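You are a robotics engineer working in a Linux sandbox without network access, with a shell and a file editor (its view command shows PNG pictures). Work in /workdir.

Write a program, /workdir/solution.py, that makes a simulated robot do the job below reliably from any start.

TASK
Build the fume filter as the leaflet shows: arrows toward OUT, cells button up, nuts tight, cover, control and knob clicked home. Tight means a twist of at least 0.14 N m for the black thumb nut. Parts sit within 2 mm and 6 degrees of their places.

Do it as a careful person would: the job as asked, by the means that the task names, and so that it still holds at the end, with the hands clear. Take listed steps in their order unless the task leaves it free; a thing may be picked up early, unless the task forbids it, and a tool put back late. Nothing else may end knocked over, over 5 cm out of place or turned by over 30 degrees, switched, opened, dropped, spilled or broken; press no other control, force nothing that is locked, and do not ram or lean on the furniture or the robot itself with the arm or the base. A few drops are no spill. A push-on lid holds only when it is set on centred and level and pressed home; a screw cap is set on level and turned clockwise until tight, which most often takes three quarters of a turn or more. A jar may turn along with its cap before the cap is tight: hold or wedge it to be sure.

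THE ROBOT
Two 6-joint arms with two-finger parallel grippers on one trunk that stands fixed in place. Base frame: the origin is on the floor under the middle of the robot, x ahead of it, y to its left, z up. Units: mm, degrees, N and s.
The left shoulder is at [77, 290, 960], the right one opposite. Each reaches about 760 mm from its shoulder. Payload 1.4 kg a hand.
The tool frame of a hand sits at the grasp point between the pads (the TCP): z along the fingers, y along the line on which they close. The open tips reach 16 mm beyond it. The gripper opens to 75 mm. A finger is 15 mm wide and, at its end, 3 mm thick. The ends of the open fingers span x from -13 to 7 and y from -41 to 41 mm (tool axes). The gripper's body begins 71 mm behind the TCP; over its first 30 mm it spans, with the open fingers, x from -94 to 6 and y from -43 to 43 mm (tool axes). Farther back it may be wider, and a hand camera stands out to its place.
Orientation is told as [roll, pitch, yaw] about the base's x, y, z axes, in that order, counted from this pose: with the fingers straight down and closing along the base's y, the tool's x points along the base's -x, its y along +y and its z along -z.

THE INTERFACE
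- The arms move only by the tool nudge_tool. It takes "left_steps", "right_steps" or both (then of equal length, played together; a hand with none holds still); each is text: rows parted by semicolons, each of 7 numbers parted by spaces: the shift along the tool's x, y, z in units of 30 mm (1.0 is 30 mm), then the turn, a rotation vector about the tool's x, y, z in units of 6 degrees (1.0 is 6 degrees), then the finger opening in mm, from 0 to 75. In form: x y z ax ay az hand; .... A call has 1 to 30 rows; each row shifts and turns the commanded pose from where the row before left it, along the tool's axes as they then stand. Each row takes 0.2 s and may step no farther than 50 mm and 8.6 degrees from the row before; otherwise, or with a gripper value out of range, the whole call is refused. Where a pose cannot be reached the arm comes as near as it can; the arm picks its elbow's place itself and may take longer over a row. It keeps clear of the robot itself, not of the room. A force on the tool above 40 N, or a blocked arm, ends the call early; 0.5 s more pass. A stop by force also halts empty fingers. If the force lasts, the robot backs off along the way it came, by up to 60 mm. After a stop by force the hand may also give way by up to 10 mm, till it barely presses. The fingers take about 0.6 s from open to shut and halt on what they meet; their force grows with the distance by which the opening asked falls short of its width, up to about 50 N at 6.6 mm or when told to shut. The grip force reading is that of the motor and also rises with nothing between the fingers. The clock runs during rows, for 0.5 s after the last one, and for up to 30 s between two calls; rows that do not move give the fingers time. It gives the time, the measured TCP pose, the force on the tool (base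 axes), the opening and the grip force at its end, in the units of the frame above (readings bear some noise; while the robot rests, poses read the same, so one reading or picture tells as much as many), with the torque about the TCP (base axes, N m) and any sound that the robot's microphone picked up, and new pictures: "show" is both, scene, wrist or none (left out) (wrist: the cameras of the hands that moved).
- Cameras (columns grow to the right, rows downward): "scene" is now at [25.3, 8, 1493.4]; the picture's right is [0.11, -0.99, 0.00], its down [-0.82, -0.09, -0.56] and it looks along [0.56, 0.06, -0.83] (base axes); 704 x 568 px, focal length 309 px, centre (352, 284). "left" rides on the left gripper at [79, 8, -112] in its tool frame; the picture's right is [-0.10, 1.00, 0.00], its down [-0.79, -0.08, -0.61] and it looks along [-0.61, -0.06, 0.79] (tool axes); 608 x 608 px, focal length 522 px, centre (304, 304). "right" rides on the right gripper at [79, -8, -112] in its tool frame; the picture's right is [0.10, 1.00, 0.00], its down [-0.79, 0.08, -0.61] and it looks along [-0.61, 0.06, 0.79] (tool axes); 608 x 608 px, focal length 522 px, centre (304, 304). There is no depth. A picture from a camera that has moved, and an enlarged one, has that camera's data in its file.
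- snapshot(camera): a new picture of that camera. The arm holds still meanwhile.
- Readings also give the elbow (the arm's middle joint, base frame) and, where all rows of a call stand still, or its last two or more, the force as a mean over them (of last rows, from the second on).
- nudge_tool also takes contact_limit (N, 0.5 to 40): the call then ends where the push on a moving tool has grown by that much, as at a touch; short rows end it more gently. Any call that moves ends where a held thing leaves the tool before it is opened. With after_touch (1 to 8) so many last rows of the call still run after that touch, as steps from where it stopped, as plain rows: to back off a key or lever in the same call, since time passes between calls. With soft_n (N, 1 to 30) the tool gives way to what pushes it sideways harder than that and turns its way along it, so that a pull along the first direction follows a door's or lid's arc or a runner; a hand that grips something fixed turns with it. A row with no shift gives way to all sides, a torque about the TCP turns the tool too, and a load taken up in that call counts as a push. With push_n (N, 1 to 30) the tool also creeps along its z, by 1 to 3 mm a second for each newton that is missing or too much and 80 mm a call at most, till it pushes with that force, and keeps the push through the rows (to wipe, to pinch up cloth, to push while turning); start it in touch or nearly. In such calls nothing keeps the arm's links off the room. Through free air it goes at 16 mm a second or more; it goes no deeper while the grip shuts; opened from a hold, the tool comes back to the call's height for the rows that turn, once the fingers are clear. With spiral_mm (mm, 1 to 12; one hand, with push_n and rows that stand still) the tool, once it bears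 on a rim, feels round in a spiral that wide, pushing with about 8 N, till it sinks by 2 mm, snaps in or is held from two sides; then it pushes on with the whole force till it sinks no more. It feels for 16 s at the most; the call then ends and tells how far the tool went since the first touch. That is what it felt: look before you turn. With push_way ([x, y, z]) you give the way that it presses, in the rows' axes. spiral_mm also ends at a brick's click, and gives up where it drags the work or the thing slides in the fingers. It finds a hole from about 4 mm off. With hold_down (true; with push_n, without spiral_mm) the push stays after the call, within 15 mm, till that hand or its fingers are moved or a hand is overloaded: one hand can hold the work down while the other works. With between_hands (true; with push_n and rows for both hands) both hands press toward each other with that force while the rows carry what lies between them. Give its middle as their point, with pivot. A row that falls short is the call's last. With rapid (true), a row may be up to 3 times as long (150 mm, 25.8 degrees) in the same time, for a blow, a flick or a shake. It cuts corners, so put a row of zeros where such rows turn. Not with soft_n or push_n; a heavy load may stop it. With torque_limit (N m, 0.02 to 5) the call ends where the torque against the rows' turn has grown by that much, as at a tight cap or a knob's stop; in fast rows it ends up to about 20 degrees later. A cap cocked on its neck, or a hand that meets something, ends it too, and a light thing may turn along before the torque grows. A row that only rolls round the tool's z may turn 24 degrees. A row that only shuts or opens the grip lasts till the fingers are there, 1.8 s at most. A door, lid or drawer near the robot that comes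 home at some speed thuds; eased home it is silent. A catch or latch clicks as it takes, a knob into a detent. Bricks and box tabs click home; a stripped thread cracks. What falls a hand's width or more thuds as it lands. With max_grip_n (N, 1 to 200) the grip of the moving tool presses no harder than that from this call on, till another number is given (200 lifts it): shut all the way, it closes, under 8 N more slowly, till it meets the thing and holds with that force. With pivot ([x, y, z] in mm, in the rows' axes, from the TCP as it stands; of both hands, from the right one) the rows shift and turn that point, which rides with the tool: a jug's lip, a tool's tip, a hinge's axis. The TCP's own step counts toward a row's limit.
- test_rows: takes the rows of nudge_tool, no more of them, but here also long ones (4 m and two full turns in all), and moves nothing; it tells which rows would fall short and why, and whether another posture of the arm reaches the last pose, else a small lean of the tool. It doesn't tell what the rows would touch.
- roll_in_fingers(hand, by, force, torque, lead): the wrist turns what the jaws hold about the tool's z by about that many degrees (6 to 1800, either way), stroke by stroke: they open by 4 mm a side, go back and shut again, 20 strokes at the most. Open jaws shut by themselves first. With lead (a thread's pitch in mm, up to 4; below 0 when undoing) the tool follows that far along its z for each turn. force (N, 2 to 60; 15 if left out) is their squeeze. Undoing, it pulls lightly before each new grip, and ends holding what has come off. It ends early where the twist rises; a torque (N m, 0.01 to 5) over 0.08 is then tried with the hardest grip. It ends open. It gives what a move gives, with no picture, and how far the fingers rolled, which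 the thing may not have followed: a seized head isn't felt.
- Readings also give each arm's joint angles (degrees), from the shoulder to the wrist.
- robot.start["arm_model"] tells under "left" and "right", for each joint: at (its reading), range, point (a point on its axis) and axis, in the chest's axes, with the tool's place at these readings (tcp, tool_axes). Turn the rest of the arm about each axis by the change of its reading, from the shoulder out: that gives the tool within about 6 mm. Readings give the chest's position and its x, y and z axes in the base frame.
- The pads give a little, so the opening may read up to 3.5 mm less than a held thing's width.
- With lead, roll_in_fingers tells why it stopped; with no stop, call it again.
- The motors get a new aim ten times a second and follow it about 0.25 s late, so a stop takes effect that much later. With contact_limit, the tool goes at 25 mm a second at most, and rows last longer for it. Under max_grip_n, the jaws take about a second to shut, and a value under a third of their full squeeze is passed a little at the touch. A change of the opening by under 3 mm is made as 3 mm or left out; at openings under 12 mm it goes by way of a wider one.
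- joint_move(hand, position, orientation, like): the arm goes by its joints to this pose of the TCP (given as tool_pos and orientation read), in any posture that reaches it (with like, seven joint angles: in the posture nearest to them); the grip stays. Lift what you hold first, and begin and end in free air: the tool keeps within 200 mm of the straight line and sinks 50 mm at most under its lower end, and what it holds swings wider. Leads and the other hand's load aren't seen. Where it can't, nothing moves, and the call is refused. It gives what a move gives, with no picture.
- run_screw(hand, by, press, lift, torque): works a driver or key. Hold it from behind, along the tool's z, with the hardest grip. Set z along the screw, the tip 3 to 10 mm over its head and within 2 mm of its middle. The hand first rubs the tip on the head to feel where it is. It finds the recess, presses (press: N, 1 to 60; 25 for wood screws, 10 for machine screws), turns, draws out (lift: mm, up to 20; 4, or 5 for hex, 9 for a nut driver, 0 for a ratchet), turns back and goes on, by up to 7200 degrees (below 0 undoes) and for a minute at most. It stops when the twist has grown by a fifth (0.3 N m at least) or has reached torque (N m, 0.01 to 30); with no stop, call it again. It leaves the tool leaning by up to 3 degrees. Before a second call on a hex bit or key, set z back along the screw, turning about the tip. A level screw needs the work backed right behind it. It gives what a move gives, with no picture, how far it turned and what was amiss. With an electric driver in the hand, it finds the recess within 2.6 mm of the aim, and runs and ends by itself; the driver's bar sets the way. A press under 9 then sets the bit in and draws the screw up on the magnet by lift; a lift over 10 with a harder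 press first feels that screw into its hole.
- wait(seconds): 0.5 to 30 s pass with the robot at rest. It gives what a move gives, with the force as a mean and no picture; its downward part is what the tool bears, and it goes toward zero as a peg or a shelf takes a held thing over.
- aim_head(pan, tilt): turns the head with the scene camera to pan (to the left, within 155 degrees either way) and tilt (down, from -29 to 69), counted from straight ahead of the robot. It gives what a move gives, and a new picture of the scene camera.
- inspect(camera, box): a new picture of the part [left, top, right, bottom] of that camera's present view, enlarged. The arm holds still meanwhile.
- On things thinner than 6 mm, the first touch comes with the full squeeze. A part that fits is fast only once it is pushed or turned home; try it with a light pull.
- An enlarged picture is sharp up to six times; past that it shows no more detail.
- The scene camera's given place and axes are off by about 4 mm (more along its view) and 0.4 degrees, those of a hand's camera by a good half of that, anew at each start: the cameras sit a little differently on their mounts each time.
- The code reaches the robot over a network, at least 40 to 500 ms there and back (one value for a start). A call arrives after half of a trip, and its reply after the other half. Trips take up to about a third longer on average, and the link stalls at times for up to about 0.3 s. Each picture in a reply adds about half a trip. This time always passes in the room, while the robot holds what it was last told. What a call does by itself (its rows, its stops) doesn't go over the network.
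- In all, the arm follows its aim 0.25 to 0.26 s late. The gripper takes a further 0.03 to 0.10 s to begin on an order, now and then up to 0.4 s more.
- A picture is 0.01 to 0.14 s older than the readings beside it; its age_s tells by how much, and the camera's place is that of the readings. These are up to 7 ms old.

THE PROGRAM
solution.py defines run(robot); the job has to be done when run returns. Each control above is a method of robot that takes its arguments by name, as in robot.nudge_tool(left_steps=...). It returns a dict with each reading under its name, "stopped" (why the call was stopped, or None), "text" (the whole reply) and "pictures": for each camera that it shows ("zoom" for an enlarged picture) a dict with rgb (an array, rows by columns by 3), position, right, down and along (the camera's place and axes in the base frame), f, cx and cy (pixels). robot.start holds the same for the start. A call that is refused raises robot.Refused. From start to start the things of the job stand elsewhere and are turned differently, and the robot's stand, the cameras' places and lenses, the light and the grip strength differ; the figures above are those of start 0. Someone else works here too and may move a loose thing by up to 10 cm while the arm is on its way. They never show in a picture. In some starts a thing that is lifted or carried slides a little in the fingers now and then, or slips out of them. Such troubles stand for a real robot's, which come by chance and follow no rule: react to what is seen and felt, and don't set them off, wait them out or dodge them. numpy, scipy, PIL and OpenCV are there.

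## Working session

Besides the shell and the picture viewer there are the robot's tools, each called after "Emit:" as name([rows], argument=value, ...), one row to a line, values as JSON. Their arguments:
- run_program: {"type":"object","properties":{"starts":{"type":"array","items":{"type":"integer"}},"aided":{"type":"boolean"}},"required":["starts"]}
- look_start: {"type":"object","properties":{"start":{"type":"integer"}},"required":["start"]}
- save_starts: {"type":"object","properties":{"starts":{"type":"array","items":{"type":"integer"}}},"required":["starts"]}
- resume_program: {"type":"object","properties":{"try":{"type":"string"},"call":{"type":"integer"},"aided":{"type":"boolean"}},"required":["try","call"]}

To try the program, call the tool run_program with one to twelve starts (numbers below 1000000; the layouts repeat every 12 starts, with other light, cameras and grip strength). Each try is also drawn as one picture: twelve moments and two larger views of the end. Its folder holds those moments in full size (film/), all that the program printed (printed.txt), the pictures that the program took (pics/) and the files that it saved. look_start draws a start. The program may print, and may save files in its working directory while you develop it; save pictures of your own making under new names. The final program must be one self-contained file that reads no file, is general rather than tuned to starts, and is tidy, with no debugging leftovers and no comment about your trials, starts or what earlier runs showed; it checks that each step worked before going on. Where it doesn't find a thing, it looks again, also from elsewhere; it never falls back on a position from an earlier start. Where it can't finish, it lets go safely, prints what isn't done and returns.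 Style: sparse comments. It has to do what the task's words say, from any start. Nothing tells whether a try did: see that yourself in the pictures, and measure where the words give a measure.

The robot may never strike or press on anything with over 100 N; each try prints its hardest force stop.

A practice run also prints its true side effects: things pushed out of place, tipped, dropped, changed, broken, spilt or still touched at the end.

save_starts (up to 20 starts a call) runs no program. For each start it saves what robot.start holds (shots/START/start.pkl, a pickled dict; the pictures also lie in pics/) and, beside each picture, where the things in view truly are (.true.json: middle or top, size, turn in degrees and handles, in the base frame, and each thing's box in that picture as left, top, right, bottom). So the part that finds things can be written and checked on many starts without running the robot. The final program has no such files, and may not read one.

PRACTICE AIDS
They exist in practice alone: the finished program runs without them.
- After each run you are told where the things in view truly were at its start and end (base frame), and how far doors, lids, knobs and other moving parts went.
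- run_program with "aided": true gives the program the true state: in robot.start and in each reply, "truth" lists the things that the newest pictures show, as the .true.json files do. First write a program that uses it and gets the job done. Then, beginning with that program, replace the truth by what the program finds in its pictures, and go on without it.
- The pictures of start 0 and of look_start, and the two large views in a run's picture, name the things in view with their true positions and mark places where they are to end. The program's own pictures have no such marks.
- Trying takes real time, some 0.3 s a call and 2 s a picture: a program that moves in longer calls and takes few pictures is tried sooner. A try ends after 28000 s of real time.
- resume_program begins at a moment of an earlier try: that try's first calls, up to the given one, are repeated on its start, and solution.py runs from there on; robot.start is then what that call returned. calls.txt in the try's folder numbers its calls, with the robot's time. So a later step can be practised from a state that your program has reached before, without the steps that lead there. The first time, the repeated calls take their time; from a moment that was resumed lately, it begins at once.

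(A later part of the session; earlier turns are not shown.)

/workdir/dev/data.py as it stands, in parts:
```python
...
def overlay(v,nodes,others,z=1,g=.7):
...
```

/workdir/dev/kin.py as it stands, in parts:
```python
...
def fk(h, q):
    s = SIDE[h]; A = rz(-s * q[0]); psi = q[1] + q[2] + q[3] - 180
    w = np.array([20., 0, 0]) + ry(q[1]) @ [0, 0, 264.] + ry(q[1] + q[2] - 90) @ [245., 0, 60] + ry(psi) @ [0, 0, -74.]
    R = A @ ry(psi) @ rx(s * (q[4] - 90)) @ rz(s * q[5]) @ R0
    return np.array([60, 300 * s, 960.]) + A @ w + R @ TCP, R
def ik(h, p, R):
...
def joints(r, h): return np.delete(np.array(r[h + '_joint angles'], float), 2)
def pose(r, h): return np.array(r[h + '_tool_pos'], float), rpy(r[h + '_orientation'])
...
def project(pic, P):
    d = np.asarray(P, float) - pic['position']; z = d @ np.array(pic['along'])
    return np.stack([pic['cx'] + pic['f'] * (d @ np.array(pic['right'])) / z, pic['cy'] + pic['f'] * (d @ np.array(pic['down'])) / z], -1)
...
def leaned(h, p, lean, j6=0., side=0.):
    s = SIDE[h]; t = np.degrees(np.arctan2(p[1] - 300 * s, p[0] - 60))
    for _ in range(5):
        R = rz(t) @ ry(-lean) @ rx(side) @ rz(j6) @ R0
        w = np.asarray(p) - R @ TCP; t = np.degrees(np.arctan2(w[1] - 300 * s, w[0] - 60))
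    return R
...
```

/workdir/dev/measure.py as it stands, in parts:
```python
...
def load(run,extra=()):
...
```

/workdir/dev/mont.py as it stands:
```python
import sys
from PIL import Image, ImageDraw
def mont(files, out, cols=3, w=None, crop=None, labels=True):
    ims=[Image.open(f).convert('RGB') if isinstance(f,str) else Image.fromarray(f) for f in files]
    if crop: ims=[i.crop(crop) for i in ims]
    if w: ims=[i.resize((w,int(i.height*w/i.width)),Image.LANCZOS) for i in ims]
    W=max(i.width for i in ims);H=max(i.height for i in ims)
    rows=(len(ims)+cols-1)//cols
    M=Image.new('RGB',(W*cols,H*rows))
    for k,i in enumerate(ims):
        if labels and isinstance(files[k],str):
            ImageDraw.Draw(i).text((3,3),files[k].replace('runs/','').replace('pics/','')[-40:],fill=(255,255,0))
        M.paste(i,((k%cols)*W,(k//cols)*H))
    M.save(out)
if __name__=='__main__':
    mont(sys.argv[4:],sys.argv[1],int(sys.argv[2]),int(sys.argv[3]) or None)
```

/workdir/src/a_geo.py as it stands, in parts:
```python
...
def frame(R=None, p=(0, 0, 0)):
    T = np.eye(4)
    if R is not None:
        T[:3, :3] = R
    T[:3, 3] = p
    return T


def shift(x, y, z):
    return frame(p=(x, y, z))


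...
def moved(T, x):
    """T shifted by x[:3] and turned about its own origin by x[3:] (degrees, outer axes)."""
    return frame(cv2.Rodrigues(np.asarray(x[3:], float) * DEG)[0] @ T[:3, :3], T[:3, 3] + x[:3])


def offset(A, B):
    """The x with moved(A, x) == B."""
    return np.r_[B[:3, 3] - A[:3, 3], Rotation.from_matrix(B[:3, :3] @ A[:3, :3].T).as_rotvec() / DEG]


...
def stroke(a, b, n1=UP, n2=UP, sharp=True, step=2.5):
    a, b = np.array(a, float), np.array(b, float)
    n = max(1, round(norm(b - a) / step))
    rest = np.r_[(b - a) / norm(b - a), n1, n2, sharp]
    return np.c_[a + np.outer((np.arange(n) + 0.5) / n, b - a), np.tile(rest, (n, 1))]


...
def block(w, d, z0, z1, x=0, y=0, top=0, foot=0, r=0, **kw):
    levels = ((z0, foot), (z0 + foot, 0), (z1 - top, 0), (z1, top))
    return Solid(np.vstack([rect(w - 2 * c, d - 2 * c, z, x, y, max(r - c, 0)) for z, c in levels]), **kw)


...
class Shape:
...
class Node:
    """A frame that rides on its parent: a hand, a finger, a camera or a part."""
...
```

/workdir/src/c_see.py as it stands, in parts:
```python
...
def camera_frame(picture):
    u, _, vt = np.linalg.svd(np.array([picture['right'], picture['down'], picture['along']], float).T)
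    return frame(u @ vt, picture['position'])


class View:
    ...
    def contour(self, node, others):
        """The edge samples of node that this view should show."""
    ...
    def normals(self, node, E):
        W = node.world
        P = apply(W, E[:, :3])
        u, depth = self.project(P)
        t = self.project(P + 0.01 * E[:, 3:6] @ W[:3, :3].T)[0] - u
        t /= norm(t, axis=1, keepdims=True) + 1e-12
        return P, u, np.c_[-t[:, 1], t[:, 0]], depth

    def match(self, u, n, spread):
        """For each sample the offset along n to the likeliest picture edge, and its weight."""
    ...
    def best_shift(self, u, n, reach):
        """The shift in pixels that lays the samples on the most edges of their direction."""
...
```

View /workdir/start0/pics/000_scene.png

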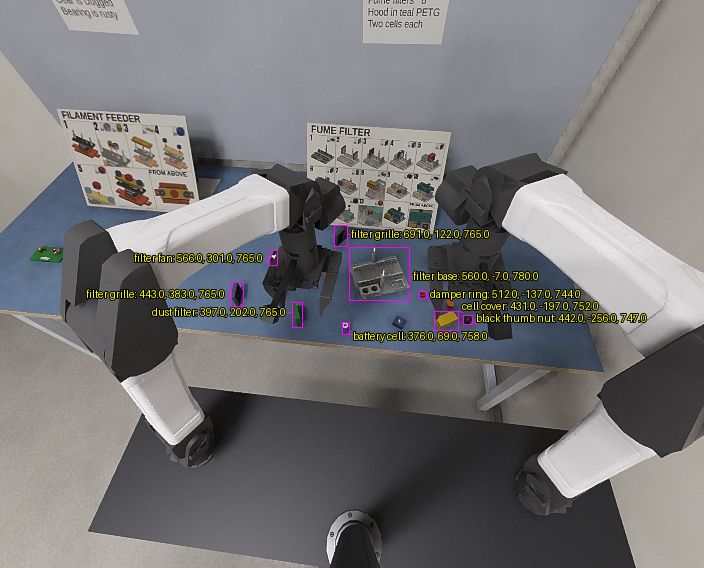

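View /tmp/m.png

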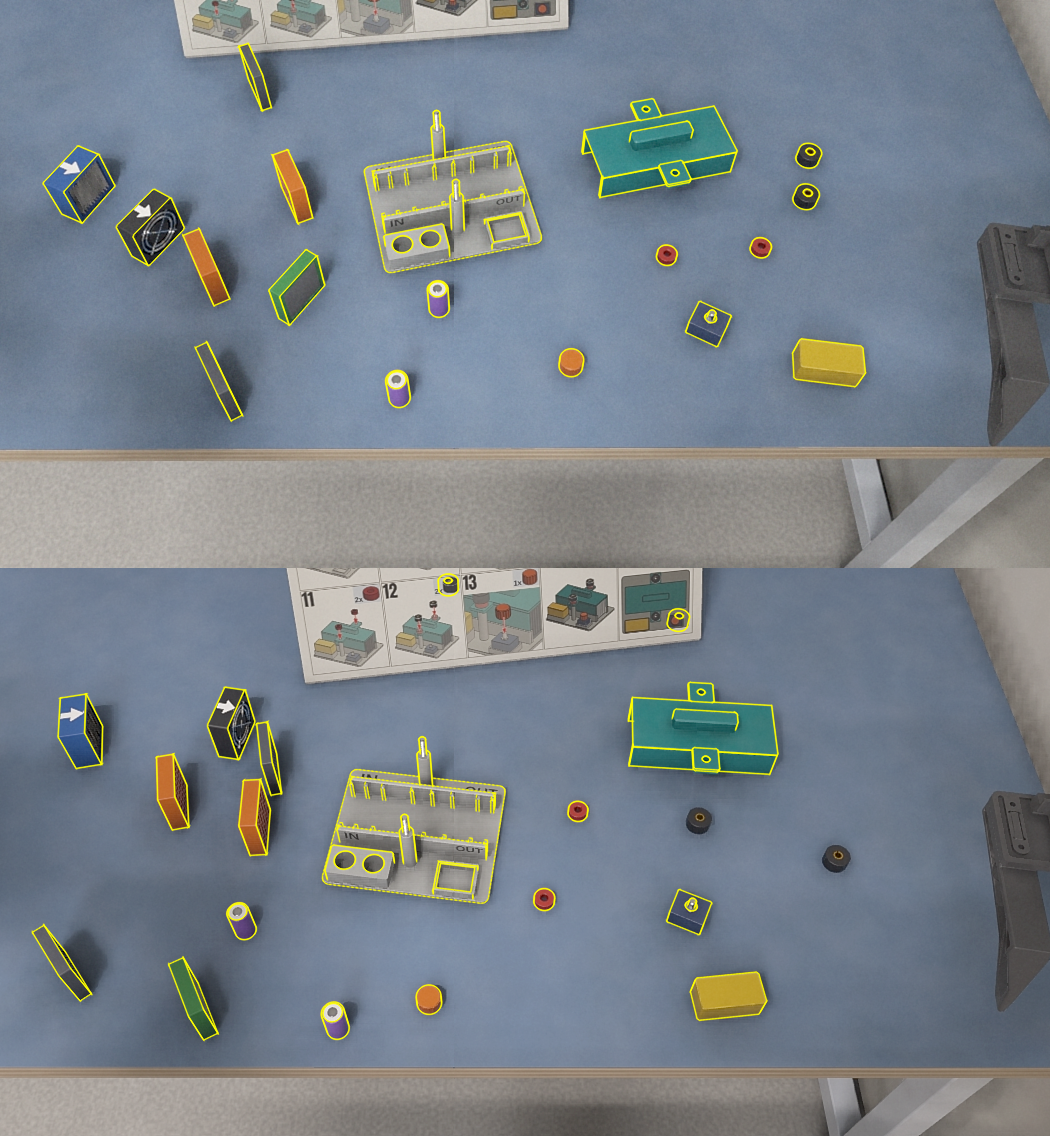

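```bash
cd /workdir; cat runs/014_start12/calls.txt; cat runs/014_start12/printed.txt | head -30; python - <<'E'
import pickle,json
L=pickle.load(open('/workdir/runs/014_start12/log.pkl','rb'))
r=L[1][2]
print(r.keys()); print(r['text'][:1500]); print(r['truth'][:2])
print(L[0][2].keys()); print(json.dumps(L[0][2]['arm_model'])[:1500])
E
```

```text
1 1.4 s nudge_tool
2 2.8 s nudge_tool
3 4.0 s aim_head
4 4.2 s inspect
5 4.3 s inspect
dict_keys(['stopped', 'text', 'time_s', 'left_tool_pos', 'left_orientation', 'left_wrist_force', 'left_ft_torque', 'left_opening', 'left_gripper_force', 'left_joint angles', 'left_elbow', 'right_tool_pos', 'right_orientation', 'right_wrist_force', 'right_ft_torque', 'right_opening', 'right_gripper_force', 'right_joint angles', 'right_elbow', "left joints allow a turn about the tool's z of", 'chest position', 'chest axes', 'head pan, tilt', 'truth', 'pictures'])
time_s: 1.4
left_tool_pos: [248.9, 499.5, 967.4]
left_orientation: [0.6, 0.1, 27.9]
left_wrist_force: [1.0, 0.5, 1.7]
left_ft_torque: [-0.04, 0.08, -0.06]
left_opening: 75.0
left_gripper_force: 0.1
left_joint angles: [-43.7, 9.7, 0.0, 96.9, 73.3, 90.6, -15.8]
left_elbow: [107.1, 345.0, 1220.0]
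right_tool_pos: [261.1, -459.2, 970.6]
right_orientation: [0.1, 1.3, -0.6]
right_wrist_force: [-0.3, -0.4, 0.0]
right_ft_torque: [-0.03, 0.01, -0.04]
right_opening: 75.0
right_gripper_force: 0.0
right_joint angles: [-32.8, 5.5, 0.0, 101.1, 74.5, 90.5, -32.2]
right_elbow: [98.1, -325.2, 1223.0]
left joints allow a turn about the tool's z of: [110.0, -140.0]
chest position: [0.1, 0.1, 960.1]
chest axes: [[1.0, 0.0, 0.0], [0.0, 1.0, 0.0], [0.0, 0.0, 1.0]]
head pan, tilt: [1.1, 58.3]
[{'name': 'filter base', 'centre': [560.0, -7.0, 780.0], 'size': [150.0, 126.0, 80.0], 'yaw': -68.0, 'tilt': 0, 'foot_top_z': [740.0, 820.0]}, {'name': 'filter grille', 'centre': [443.0, 383.0, 765.0], 'size': [10.0, 50.0, 50.0], 'yaw': -81.0, 'tilt': 0, 'foot_top_z': [740.0, 790.0]}]
dict_keys(['stopped', 'text', 'time_s', 'left_tool_pos', 'left_orientation', 'left_wrist_force', 'left_ft_torque', 'left_opening', 'left_gripper_force', 'left_joint angles', 'left_elbow', 'right_tool_pos', 'right_orientation', 'right_wrist_force', 'right_ft_torque', 'right_opening', 'right_gripper_force', 'right_joint angles', 'right_elbow', 'chest position', 'chest axes', 'head pan, tilt', 'truth', 'pictures', 'arm_model'])
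{"left": {"at": [-33.49, 5.32, 0.0, 90.73, 83.73, 90.6, -32.81], "range": [[-148.0, 173.0], [-88.0, 118.0], [0.0, 0.0], [2.0, 175.0], [-88.0, 88.0], [2.0, 178.0], [-118.0, 118.0]], "point": [[60.0, 300.0, -40.9], [76.7, 311.0, 0.0], [76.7, 311.0, 0.0], [97.1, 324.5, 262.9], [305.6, 462.5, 296.7], [338.7, 484.4, 222.9], [305.7, 463.0, 187.4]], "axis": [[0.0, 0.0, -1.0], [-0.5518, 0.834, 0.0], [0.0, 0.0, 0.0], [-0.5518, 0.834, 0.0], [-0.5518, 0.834, 0.0], [0.834, 0.5518, 0.0039], [0.0025, -0.0109, 0.9999]], "slides": [false, false, false, false, false, false, false], "tcp": [261.4, 463.9, 56.5], "tool_axes": [[-0.9999, -0.0119, 0.0024], [-0.0119, 0.9999, 0.0109], [-0.0025, 0.0109, -0.9999]]}, "right": {"at": [-32.77, 5.53, 0.0, 101.15, 74.45, 90.53, -32.18], "range": [[-148.0, 173.0], [-88.0, 118.0], [0.0, 0.0], [2.0, 175.0], [-88.0, 88.0], [2.0, 178.0], [-118.0, 118.0]], "point": [[60.0, -300.0, -40.9], [76.8, -310.8, 0.0], [76.8, -310.8, 0.0], [98.2, -324.6, 262.8], [310.0, -460.9, 249.9], [342.0, -481.5, 175.2], [308.0, -460.1, 140.7]], "axis": [[0.0, 0.0, 1.0], [0.5413, 0.8408, 0.0], [0.0, 0.0, 0.0], [0.5413, 0.8408, 0.0], [0.5413, 0.8408, 0.0], [-0.8407, 0.5412, 0.0196], [-0.0215, 0.0028, -0.9998]], "slides": [false, false, false, false, false, false, false], "tcp": [261.2, -459.3, 10.6], "tool_axes": [[-0.9997, 0.0102, 0.0215], [0.0103, 0.9999, 0.0026], [-0.0215, 0.0028, -0.9998]]}}
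```

```bash
cd /workdir; grep -n -A14 "def finger" dev/shapes_par.py; cat > /tmp/k.py <<'E'
import sys,pickle; sys.path.insert(0,'/workdir/dev')
import numpy as np, kin
from scipy.spatial.transform import Rotation as Rot
np.set_printoptions(precision=3,suppress=True,linewidth=200)
def jac(h,q):
    p,R=kin.fk(h,q); J=np.zeros((6,6))
    for j in range(6):
        d=np.zeros(6); d[j]=.01; p2,R2=kin.fk(h,q+d); J[:3,j]=(p2-p)/1000/np.radians(.01); J[3:,j]=Rot.from_matrix(R2@R.T).as_rotvec()/np.radians(.01)
    return J
import glob
for run in ['006_start0','011_start0','012_start0','008_start8']:
    L=pickle.load(open(f'/workdir/runs/{run}/log.pkl','rb')); X=[];Y=[];D=[]
    for l in L[1:]:
        if l[0]!='nudge_tool' or l[3] is None: continue
        h,qc=l[3]; r=l[2]
        if qc is None: continue
        q=kin.ik(h,*kin.pose(r,h))
        if q is None: continue
        X.append(np.radians(qc-q)); Y.append(jac(h,q).T@np.r_[r[h+'_wrist_force'],r[h+'_ft_torque']]); D.append(q-kin.joints(r,h))
    X=np.array(X);Y=np.array(Y)
    print(run,len(X),'ik-read',np.mean(D,0),np.std(D,0))
    for j in range(6):
        a,b=np.polyfit(X[:,j],Y[:,j],1); print('  ',j,'%.1f %.2f'%(a,b),'res %.3f'%np.std(Y[:,j]-a*X[:,j]-b),'sd x %.2f'%np.degrees(X[:,j].std()))
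E
python /tmp/k.py; ls shots | head -30
```

```text
28:def finger(s,grow=0):
29-    P=[(x,s*y,z) for z,x0,x1,t in((16,-5,6,3),(-14,-32,6.5,10),(-34,-56,7,17),(-44,-66,7,20),(-61,-66,7,20)) for x in(x0,x1) for y in(0,t)]
30-    return Shape([Solid(np.array(P,float),drawn=False)])
31-NAMES={'filter base':'base','filter grille':'grille','dust filter':'dust','pleated filter':'pleated','carbon cartridge':'carbon','filter fan':'fan','filter hood':'hood','damper ring':'ring','battery cell':'cell','black thumb nut':'nut','cell cover':'cover','speed control':'control','speed knob':'knob'}
32-def overlay(v,nodes,others,z=1):
33-    im=cv2.resize((255*(v.rgb/255.)**.7).astype(np.uint8),None,fx=z,fy=z,interpolation=cv2.INTER_CUBIC)
34-    for nd in nodes:
35-        E=v.contour(nd,others)
36-        if not len(E): continue
37-        _,u,n,_=v.normals(nd,E)
38-        for a,b in zip((u+.5)*z-.5,n):
39-            t=np.array([b[1],-b[0]])*2
40-            cv2.line(im,tuple(((a-t)*16).astype(int).tolist()),tuple(((a+t)*16).astype(int).tolist()),(255,255,0),1,cv2.LINE_AA,4)
41-    return im
006_start0 146 ik-read [-0.     0.006  0.     0.004  0.004  0.001] [0.031 0.044 0.073 0.056 0.044 0.042]
   0 -21.1 -0.06 res 0.223 sd x 0.18
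   1 -4.5 0.17 res 0.419 sd x 0.63
   2 -83.7 0.56 res 0.632 sd x 0.29
   3 -20.5 0.42 res 0.587 sd x 0.31
   4 -4.7 0.02 res 0.088 sd x 0.41
   5 -3.4 0.07 res 0.088 sd x 0.34
011_start0 98 ik-read [ 0.005 -0.001 -0.003  0.001  0.005 -0.007] [0.035 0.051 0.072 0.066 0.045 0.043]
   0 -30.7 -0.03 res 0.216 sd x 0.12
   1 -4.9 -0.52 res 0.241 sd x 0.33
   2 -6.7 -0.15 res 0.319 sd x 0.51
   3 -1.4 0.13 res 0.242 sd x 0.29
   4 0.5 -0.07 res 0.096 sd x 0.11
   5 -5.0 0.00 res 0.040 sd x 0.20
012_start0 41 ik-read [ 0.004  0.002  0.01  -0.004  0.001  0.006] [0.04  0.059 0.108 0.068 0.047 0.043]
   0 -20.8 -0.04 res 0.261 sd x 0.40
   1 18.9 0.04 res 0.394 sd x 1.26
   2 -96.9 -0.33 res 0.766 sd x 0.78
   3 89.3 0.08 res 0.627 sd x 0.68
   4 -7.3 -0.02 res 0.138 sd x 0.38
   5 -6.8 0.07 res 0.184 sd x 0.87
008_start8 22 ik-read [-0.011  0.018 -0.037  0.036 -0.029 -0.006] [0.032 0.184 0.355 0.189 0.05  0.049]
   0 -0.4 -0.05 res 0.310 sd x 2.17
   1 6.8 0.27 res 0.625 sd x 2.52
   2 -0.8 0.02 res 1.478 sd x 6.51
   3 0.1 0.03 res 1.242 sd x 3.62
   4 -0.3 0.01 res 0.106 sd x 1.24
   5 0.1 0.03 res 0.164 sd x 29.50
0
1
10
11
2
3
4
5
6
7
8
9
```

```bash
cd /workdir; ls runs/013_start2/pics | head -40; python dev/mont.py /tmp/m.png 3 450 $(ls runs/013_start2/pics/*_left.png | head -6)
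```

```text
000_left.json
000_left.png
000_right.json
000_right.png
000_scene.json
000_scene.png
002_left.json
002_left.png
003_right.json
003_right.png
004_left.json
004_left.png
006_right.json
006_right.png
007_left.json
007_left.png
008_right.json
008_right.png
010_left.json
010_left.png
011_right.json
011_right.png
016_right.json
016_right.png
019_right.json
019_right.png
021_right.json
021_right.png
024_right.json
024_right.png
026_right.json
026_right.png
```

```bash
cd /workdir; python dev/mont.py /tmp/m.png 3 500 runs/013_start2/pics/002_left.png runs/013_start2/pics/004_left.png runs/013_start2/pics/007_left.png shots/3/pics/*right.png shots/5/pics/*left.png shots/8/pics/*right.png; ls shots/3 shots/3/pics
```

```text
shots/3:
pics
start.pkl

shots/3/pics:
000_left.json
000_left.png
000_left.true.json
000_right.json
000_right.png
000_right.true.json
000_scene.json
000_scene.png
000_scene.true.json
```

View /tmp/m.png

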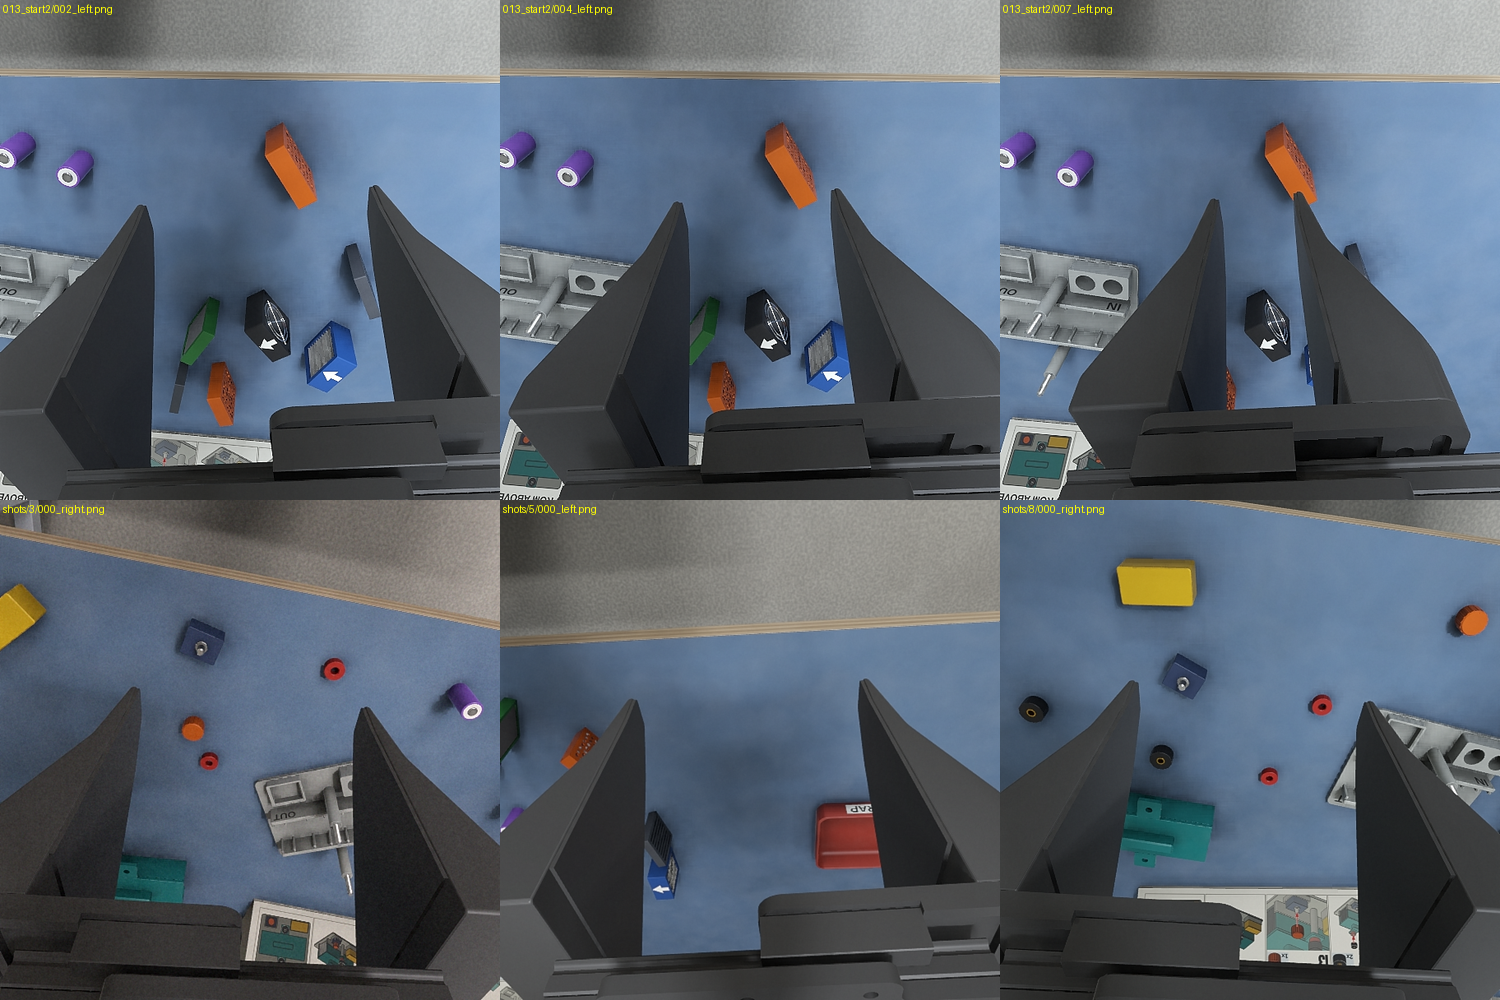

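```bash
cd /workdir; cat > dev/fing.py <<'E'
exec(open('/workdir/dev/data.py').read())
from scipy.optimize import least_squares
def fshape(p,s):
    # inner far edge (x,z) on y=0 ; outer near edge (y,z) at x=6
    a=[(p[0],0,p[10]),(p[1],0,8),(p[2],0,-3),(p[3],0,-14),(p[4],0,-30)]
    b=[(p[11],s*p[5],p[10]),(6,s*p[6],8),(6,s*p[7],-3),(6,s*p[8],-14),(6,s*p[9],-30)]
    X=np.array([1.,0,0]);N=np.array([.7,0,-.7])
    sh=Shape([block(1,1,-200,-199,drawn=False)],[stroke(u,v,N,N,True,2 if 0 else 1e3/1e3*2) [:0] for u,v in zip(a,a[1:])])
    rows=[]
    for L in(a,b):
        for u,v in zip(L,L[1:]):
            u,v=np.array(u,float),np.array(v,float); rows.append(np.c_[u+np.outer((np.arange(6)+.5)/6,v-u),np.tile(np.r_[(v-u)/norm(v-u),N,N,1],(6,1))])
    u,v=np.array(a[0],float),np.array((a[0][0]+4,s*p[5],a[0][2]),float)
    sh.edges=np.vstack(rows); return sh
pics=[]
for f in sorted(glob.glob('/workdir/shots/*/start.pkl')):
    r=pickle.load(open(f,'rb'))
    for h in('left','right'): pics.append((h,r))
for d in sorted(glob.glob('/workdir/runs/014_start*')):
    r=pickle.load(open(d+'/log.pkl','rb'))[0][2]
    for h in('left','right'): pics.append((h,r))
G=[]
for h,r in pics:
    p,R=kin.pose(r,h); pic=r['pictures'][h]; cam=Node(inv(frame(R,p))@camera_frame(pic)); G.append(dict(h=h,v=View(pic,cam),T0=cam.T,g=r[h+'_opening']))
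if __name__=='__main__':
    for h in('left','right'):
        M=np.array([offset(G[h=='right']['T0'],g['T0']) for g in G if g['h']==h]); print(h,G[h=='right']['T0'].round(3),M.std(0),[round(g['v'].f) for g in G if g['h']==h][:8],[g['g'] for g in G][:6])
    p=np.array([-5,-12,-22,-32,-51,3,4.5,7,10,16,16,5.])
    for it in range(4):
        D=[]
        for g in G:
            F=[Node(shift(0,s*g['g']/2,0),shape=fshape(p,s)) for s in(1,-1)]; v=g['v']
            if it==0:
                S=[v.normals(f,v.contour(f,[])) for f in F]; d,_=v.best_shift(np.vstack([s[1] for s in S]),np.vstack([s[2] for s in S]),24)
                v.camera.T=v.camera.T@shift(*(-d*140/v.f),0)
            fit([v],F,{v.camera:[1.5]*3+[.2]*3},[],[2,1.5,1,.7,.5,.4][it:],{v.camera:g['T0']})
            g['m']=[]
            for f in F:
                P,u,n,_=v.normals(f,f.shape.edges); r,w=v.match(u,n,np.full(len(u),4. if it<2 else 2)); g['m'].append((u+n*r[:,None],n,w))
        def res(x):
            p=x[:12]; out=[(p[10]-16)*5,(p[11]-5)*2]; sh={s:fshape(p,s) for s in(1,-1)}; out=[np.array(out)]
            for g,y in zip(G,x[12:].reshape(-1,6)):
                g['v'].camera.T=moved(g['T0'],y); out.append(y/([1.5]*3+[.2]*3))
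                for s,(u,n,w) in zip((1,-1),g['m']):
                    out.append(((g['v'].project(sh[s].edges[:,:3]+[0,s*g['g']/2,0])[0]-u)*n).sum(1)*w/1.0)
            return np.concatenate(out)
        x0=np.r_[p,np.concatenate([offset(g['T0'],g['v'].camera.T) for g in G])]
        from scipy.sparse import lil_matrix
        sp=lil_matrix((len(res(x0)),len(x0))); sp[:,:12]=1
        for i in range(len(G)): sp[2+i*102:2+(i+1)*102,12+6*i:18+6*i]=1
        o=least_squares(res,x0,jac_sparsity=sp,loss='soft_l1',max_nfev=15); res(o.x); p=o.x[:12]; Y=o.x[12:].reshape(-1,6)
        print(p,np.std(o.fun),Y.mean(0),Y.std(0))
    ims=[]
    for g in G[:3]:
        F=[Node(shift(0,s*g['g']/2,0),shape=fshape(p,s)) for s in(1,-1)]; o=overlay(g['v'],F,[],2,.6); ims+=[o[400:1000,100:450],o[400:1000,800:1150]]
    mont(ims[:4],'/tmp/m.png',4)
E
time python dev/fing.py
```

```text
left [[  -0.1    -0.79   -0.61   79.76]
 [   0.99   -0.08   -0.06    6.97]
 [  -0.     -0.61    0.79 -111.88]
 [   0.      0.      0.      1.  ]] [0.52 0.54 0.16 0.05 0.06 0.07] [522, 522, 522, 522, 522, 522, 522, 522] [75.0, 75.0, 75.0, 75.0, 74.9, 74.9]
right [[   0.1    -0.79   -0.61   79.37]
 [   0.99    0.08    0.06   -6.93]
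 [  -0.     -0.61    0.79 -112.14]
 [   0.      0.      0.      1.  ]] [0.44 0.52 0.19 0.05 0.06 0.06] [522, 522, 522, 522, 522, 522, 522, 522] [75.0, 75.0, 75.0, 75.0, 74.9, 74.9]
[ -5.59 -13.27 -21.61 -27.79 -46.57   2.49   3.64   5.45   8.4   15.19  16.01   5.19] 0.6209372985520283 [-0.61 -0.14  1.21  0.04  0.02 -0.02] [1.91 1.56 1.95 0.12 0.1  0.07]
[ -5.39 -13.21 -21.79 -28.46 -37.68   1.91   3.31   5.15   7.52  14.41  16.01   5.58] 0.5434820387554287 [-1.01 -0.13  0.63  0.04  0.   -0.01] [1.93 1.53 1.93 0.12 0.1  0.08]
[ -5.27 -13.15 -21.81 -28.57 -38.57   1.74   2.81   4.72   6.82  13.56  16.     5.31] 0.3710810726206799 [-1.45 -0.09  0.08  0.05 -0.01 -0.  ] [1.92 1.49 1.95 0.15 0.09 0.11]
[ -4.89 -12.98 -21.69 -28.43 -38.57   1.95   2.72   4.65   6.69  13.37  16.     4.97] 0.36597481046104996 [-1.5  -0.08 -0.18  0.05 -0.02 -0.  ] [1.92 1.48 1.97 0.15 0.08 0.11]
real	0m7.867s
user	0m7.263s
sys	0m0.715s
```

View /tmp/m.png

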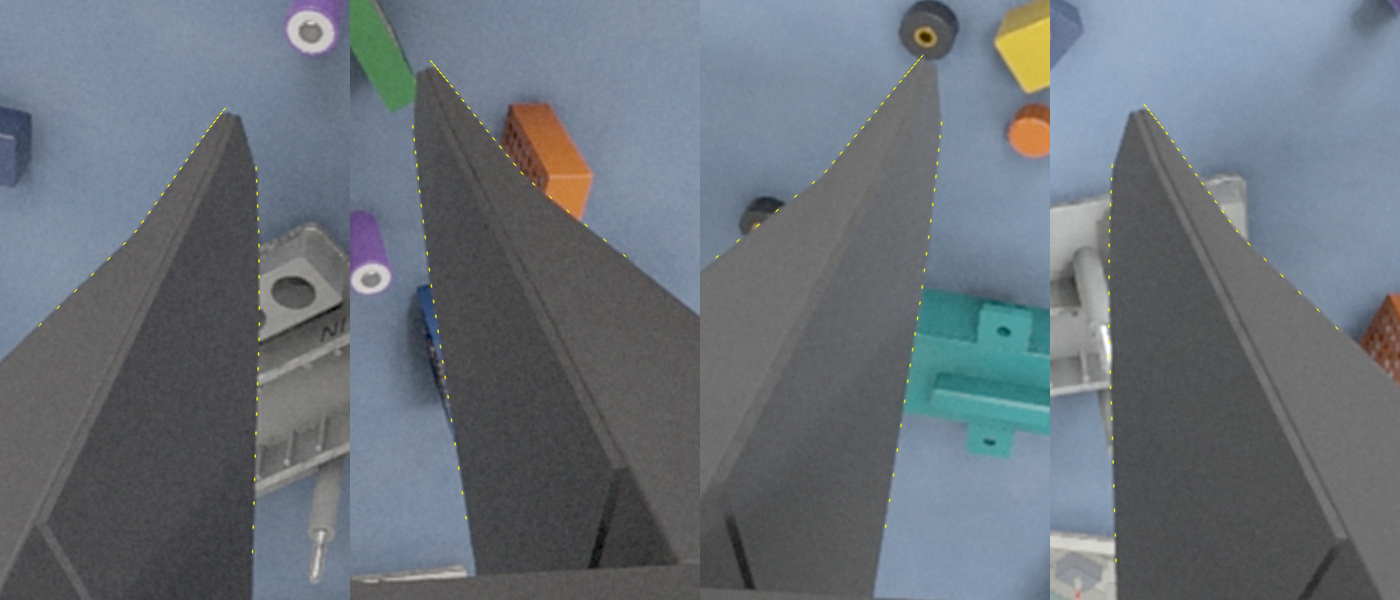

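```bash
cd /workdir; python - <<'E'
s=open('dev/fing.py').read()
s=s.replace("a=[(p[0],0,p[10]),(p[1],0,8),(p[2],0,-3),(p[3],0,-14),(p[4],0,-30)]","a=[(p[4],0,p[10]),(p[0],0,p[10]),(p[1],0,8),(p[2],0,-3),(p[3],0,-14)]")
s=s.replace("b=[(p[11],s*p[5],p[10]),(6,s*p[6],8),(6,s*p[7],-3),(6,s*p[8],-14),(6,s*p[9],-30)]","b=[(6,s*p[5],15),(6,s*p[6],8),(6,s*p[7],-3),(6,s*p[8],p[11]),(6,s*p[9],-30)]")
s=s.replace("p=np.array([-5,-12,-22,-32,-51,3,4.5,7,10,16,16,5.])","p=np.array([-5,-13,-22,-28.4,4,2,2.7,4.6,6.7,13.4,16,-14.])")
s=s.replace("out=[(p[10]-16)*5,(p[11]-5)*2]","Y=x[12:].reshape(-1,6); out=[(p[4]-4)*5,(p[11]+14)*.1]")
s=s.replace("            return np.concatenate(out)","            return np.concatenate(out)")
s=s.replace("o=least_squares(res,x0,jac_sparsity=sp,loss='soft_l1',max_nfev=15)","o=least_squares(res,x0,jac_sparsity=sp,loss='soft_l1',f_scale=2,max_nfev=60,x_scale='jac',tr_options=dict(atol=1e-10,btol=1e-10))")
s=s.replace("range(4):\n        D","range(5):\n        D").replace("[2,1.5,1,.7,.5,.4][it:]","[2,1.5,1,.7,.5,.4][min(it,2):]")
open('dev/fing.py','w').write(s)
E
time python dev/fing.py
```

```text
left [[  -0.1    -0.79   -0.61   79.76]
 [   0.99   -0.08   -0.06    6.97]
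 [  -0.     -0.61    0.79 -111.88]
 [   0.      0.      0.      1.  ]] [0.52 0.54 0.16 0.05 0.06 0.07] [522, 522, 522, 522, 522, 522, 522, 522] [75.0, 75.0, 75.0, 75.0, 74.9, 74.9]
right [[   0.1    -0.79   -0.61   79.37]
 [   0.99    0.08    0.06   -6.93]
 [  -0.     -0.61    0.79 -112.14]
 [   0.      0.      0.      1.  ]] [0.44 0.52 0.19 0.05 0.06 0.06] [522, 522, 522, 522, 522, 522, 522, 522] [75.0, 75.0, 75.0, 75.0, 74.9, 74.9]
[ -5.18 -12.08 -20.96 -27.67   4.     1.73   3.17   5.2    7.12  14.11  14.65 -13.37] 0.3701700682852656 [-0.8  -0.09 -0.4   0.04 -0.03 -0.  ] [1.91 1.51 1.95 0.11 0.08 0.09]
[ -5.31 -12.   -20.93 -27.56   4.     1.81   3.37   5.35   7.2   14.33  14.75 -13.01] 0.37158111190343673 [-0.66 -0.12 -0.3   0.04 -0.02 -0.01] [1.92 1.52 1.94 0.11 0.08 0.09]
[ -5.38 -11.94 -20.86 -27.52   4.     1.95   3.36   5.31   7.18  14.27  14.75 -13.08] 0.30674819281635063 [-0.7  -0.1  -0.33  0.05 -0.02 -0.01] [1.91 1.51 1.95 0.11 0.07 0.09]
[ -5.37 -11.95 -20.85 -27.51   4.     1.99   3.37   5.32   7.18  14.29  14.78 -13.04] 0.30437056068323687 [-0.68 -0.1  -0.3   0.05 -0.02 -0.01] [1.91 1.51 1.95 0.11 0.07 0.09]
[ -5.37 -11.95 -20.85 -27.51   4.     2.01   3.38   5.33   7.19  14.31  14.79 -13.02] 0.30361505556129825 [-0.68 -0.1  -0.29  0.05 -0.02 -0.01] [1.91 1.51 1.95 0.11 0.07 0.09]
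real	0m6.231s
user	0m5.814s
sys	0m0.621s
```

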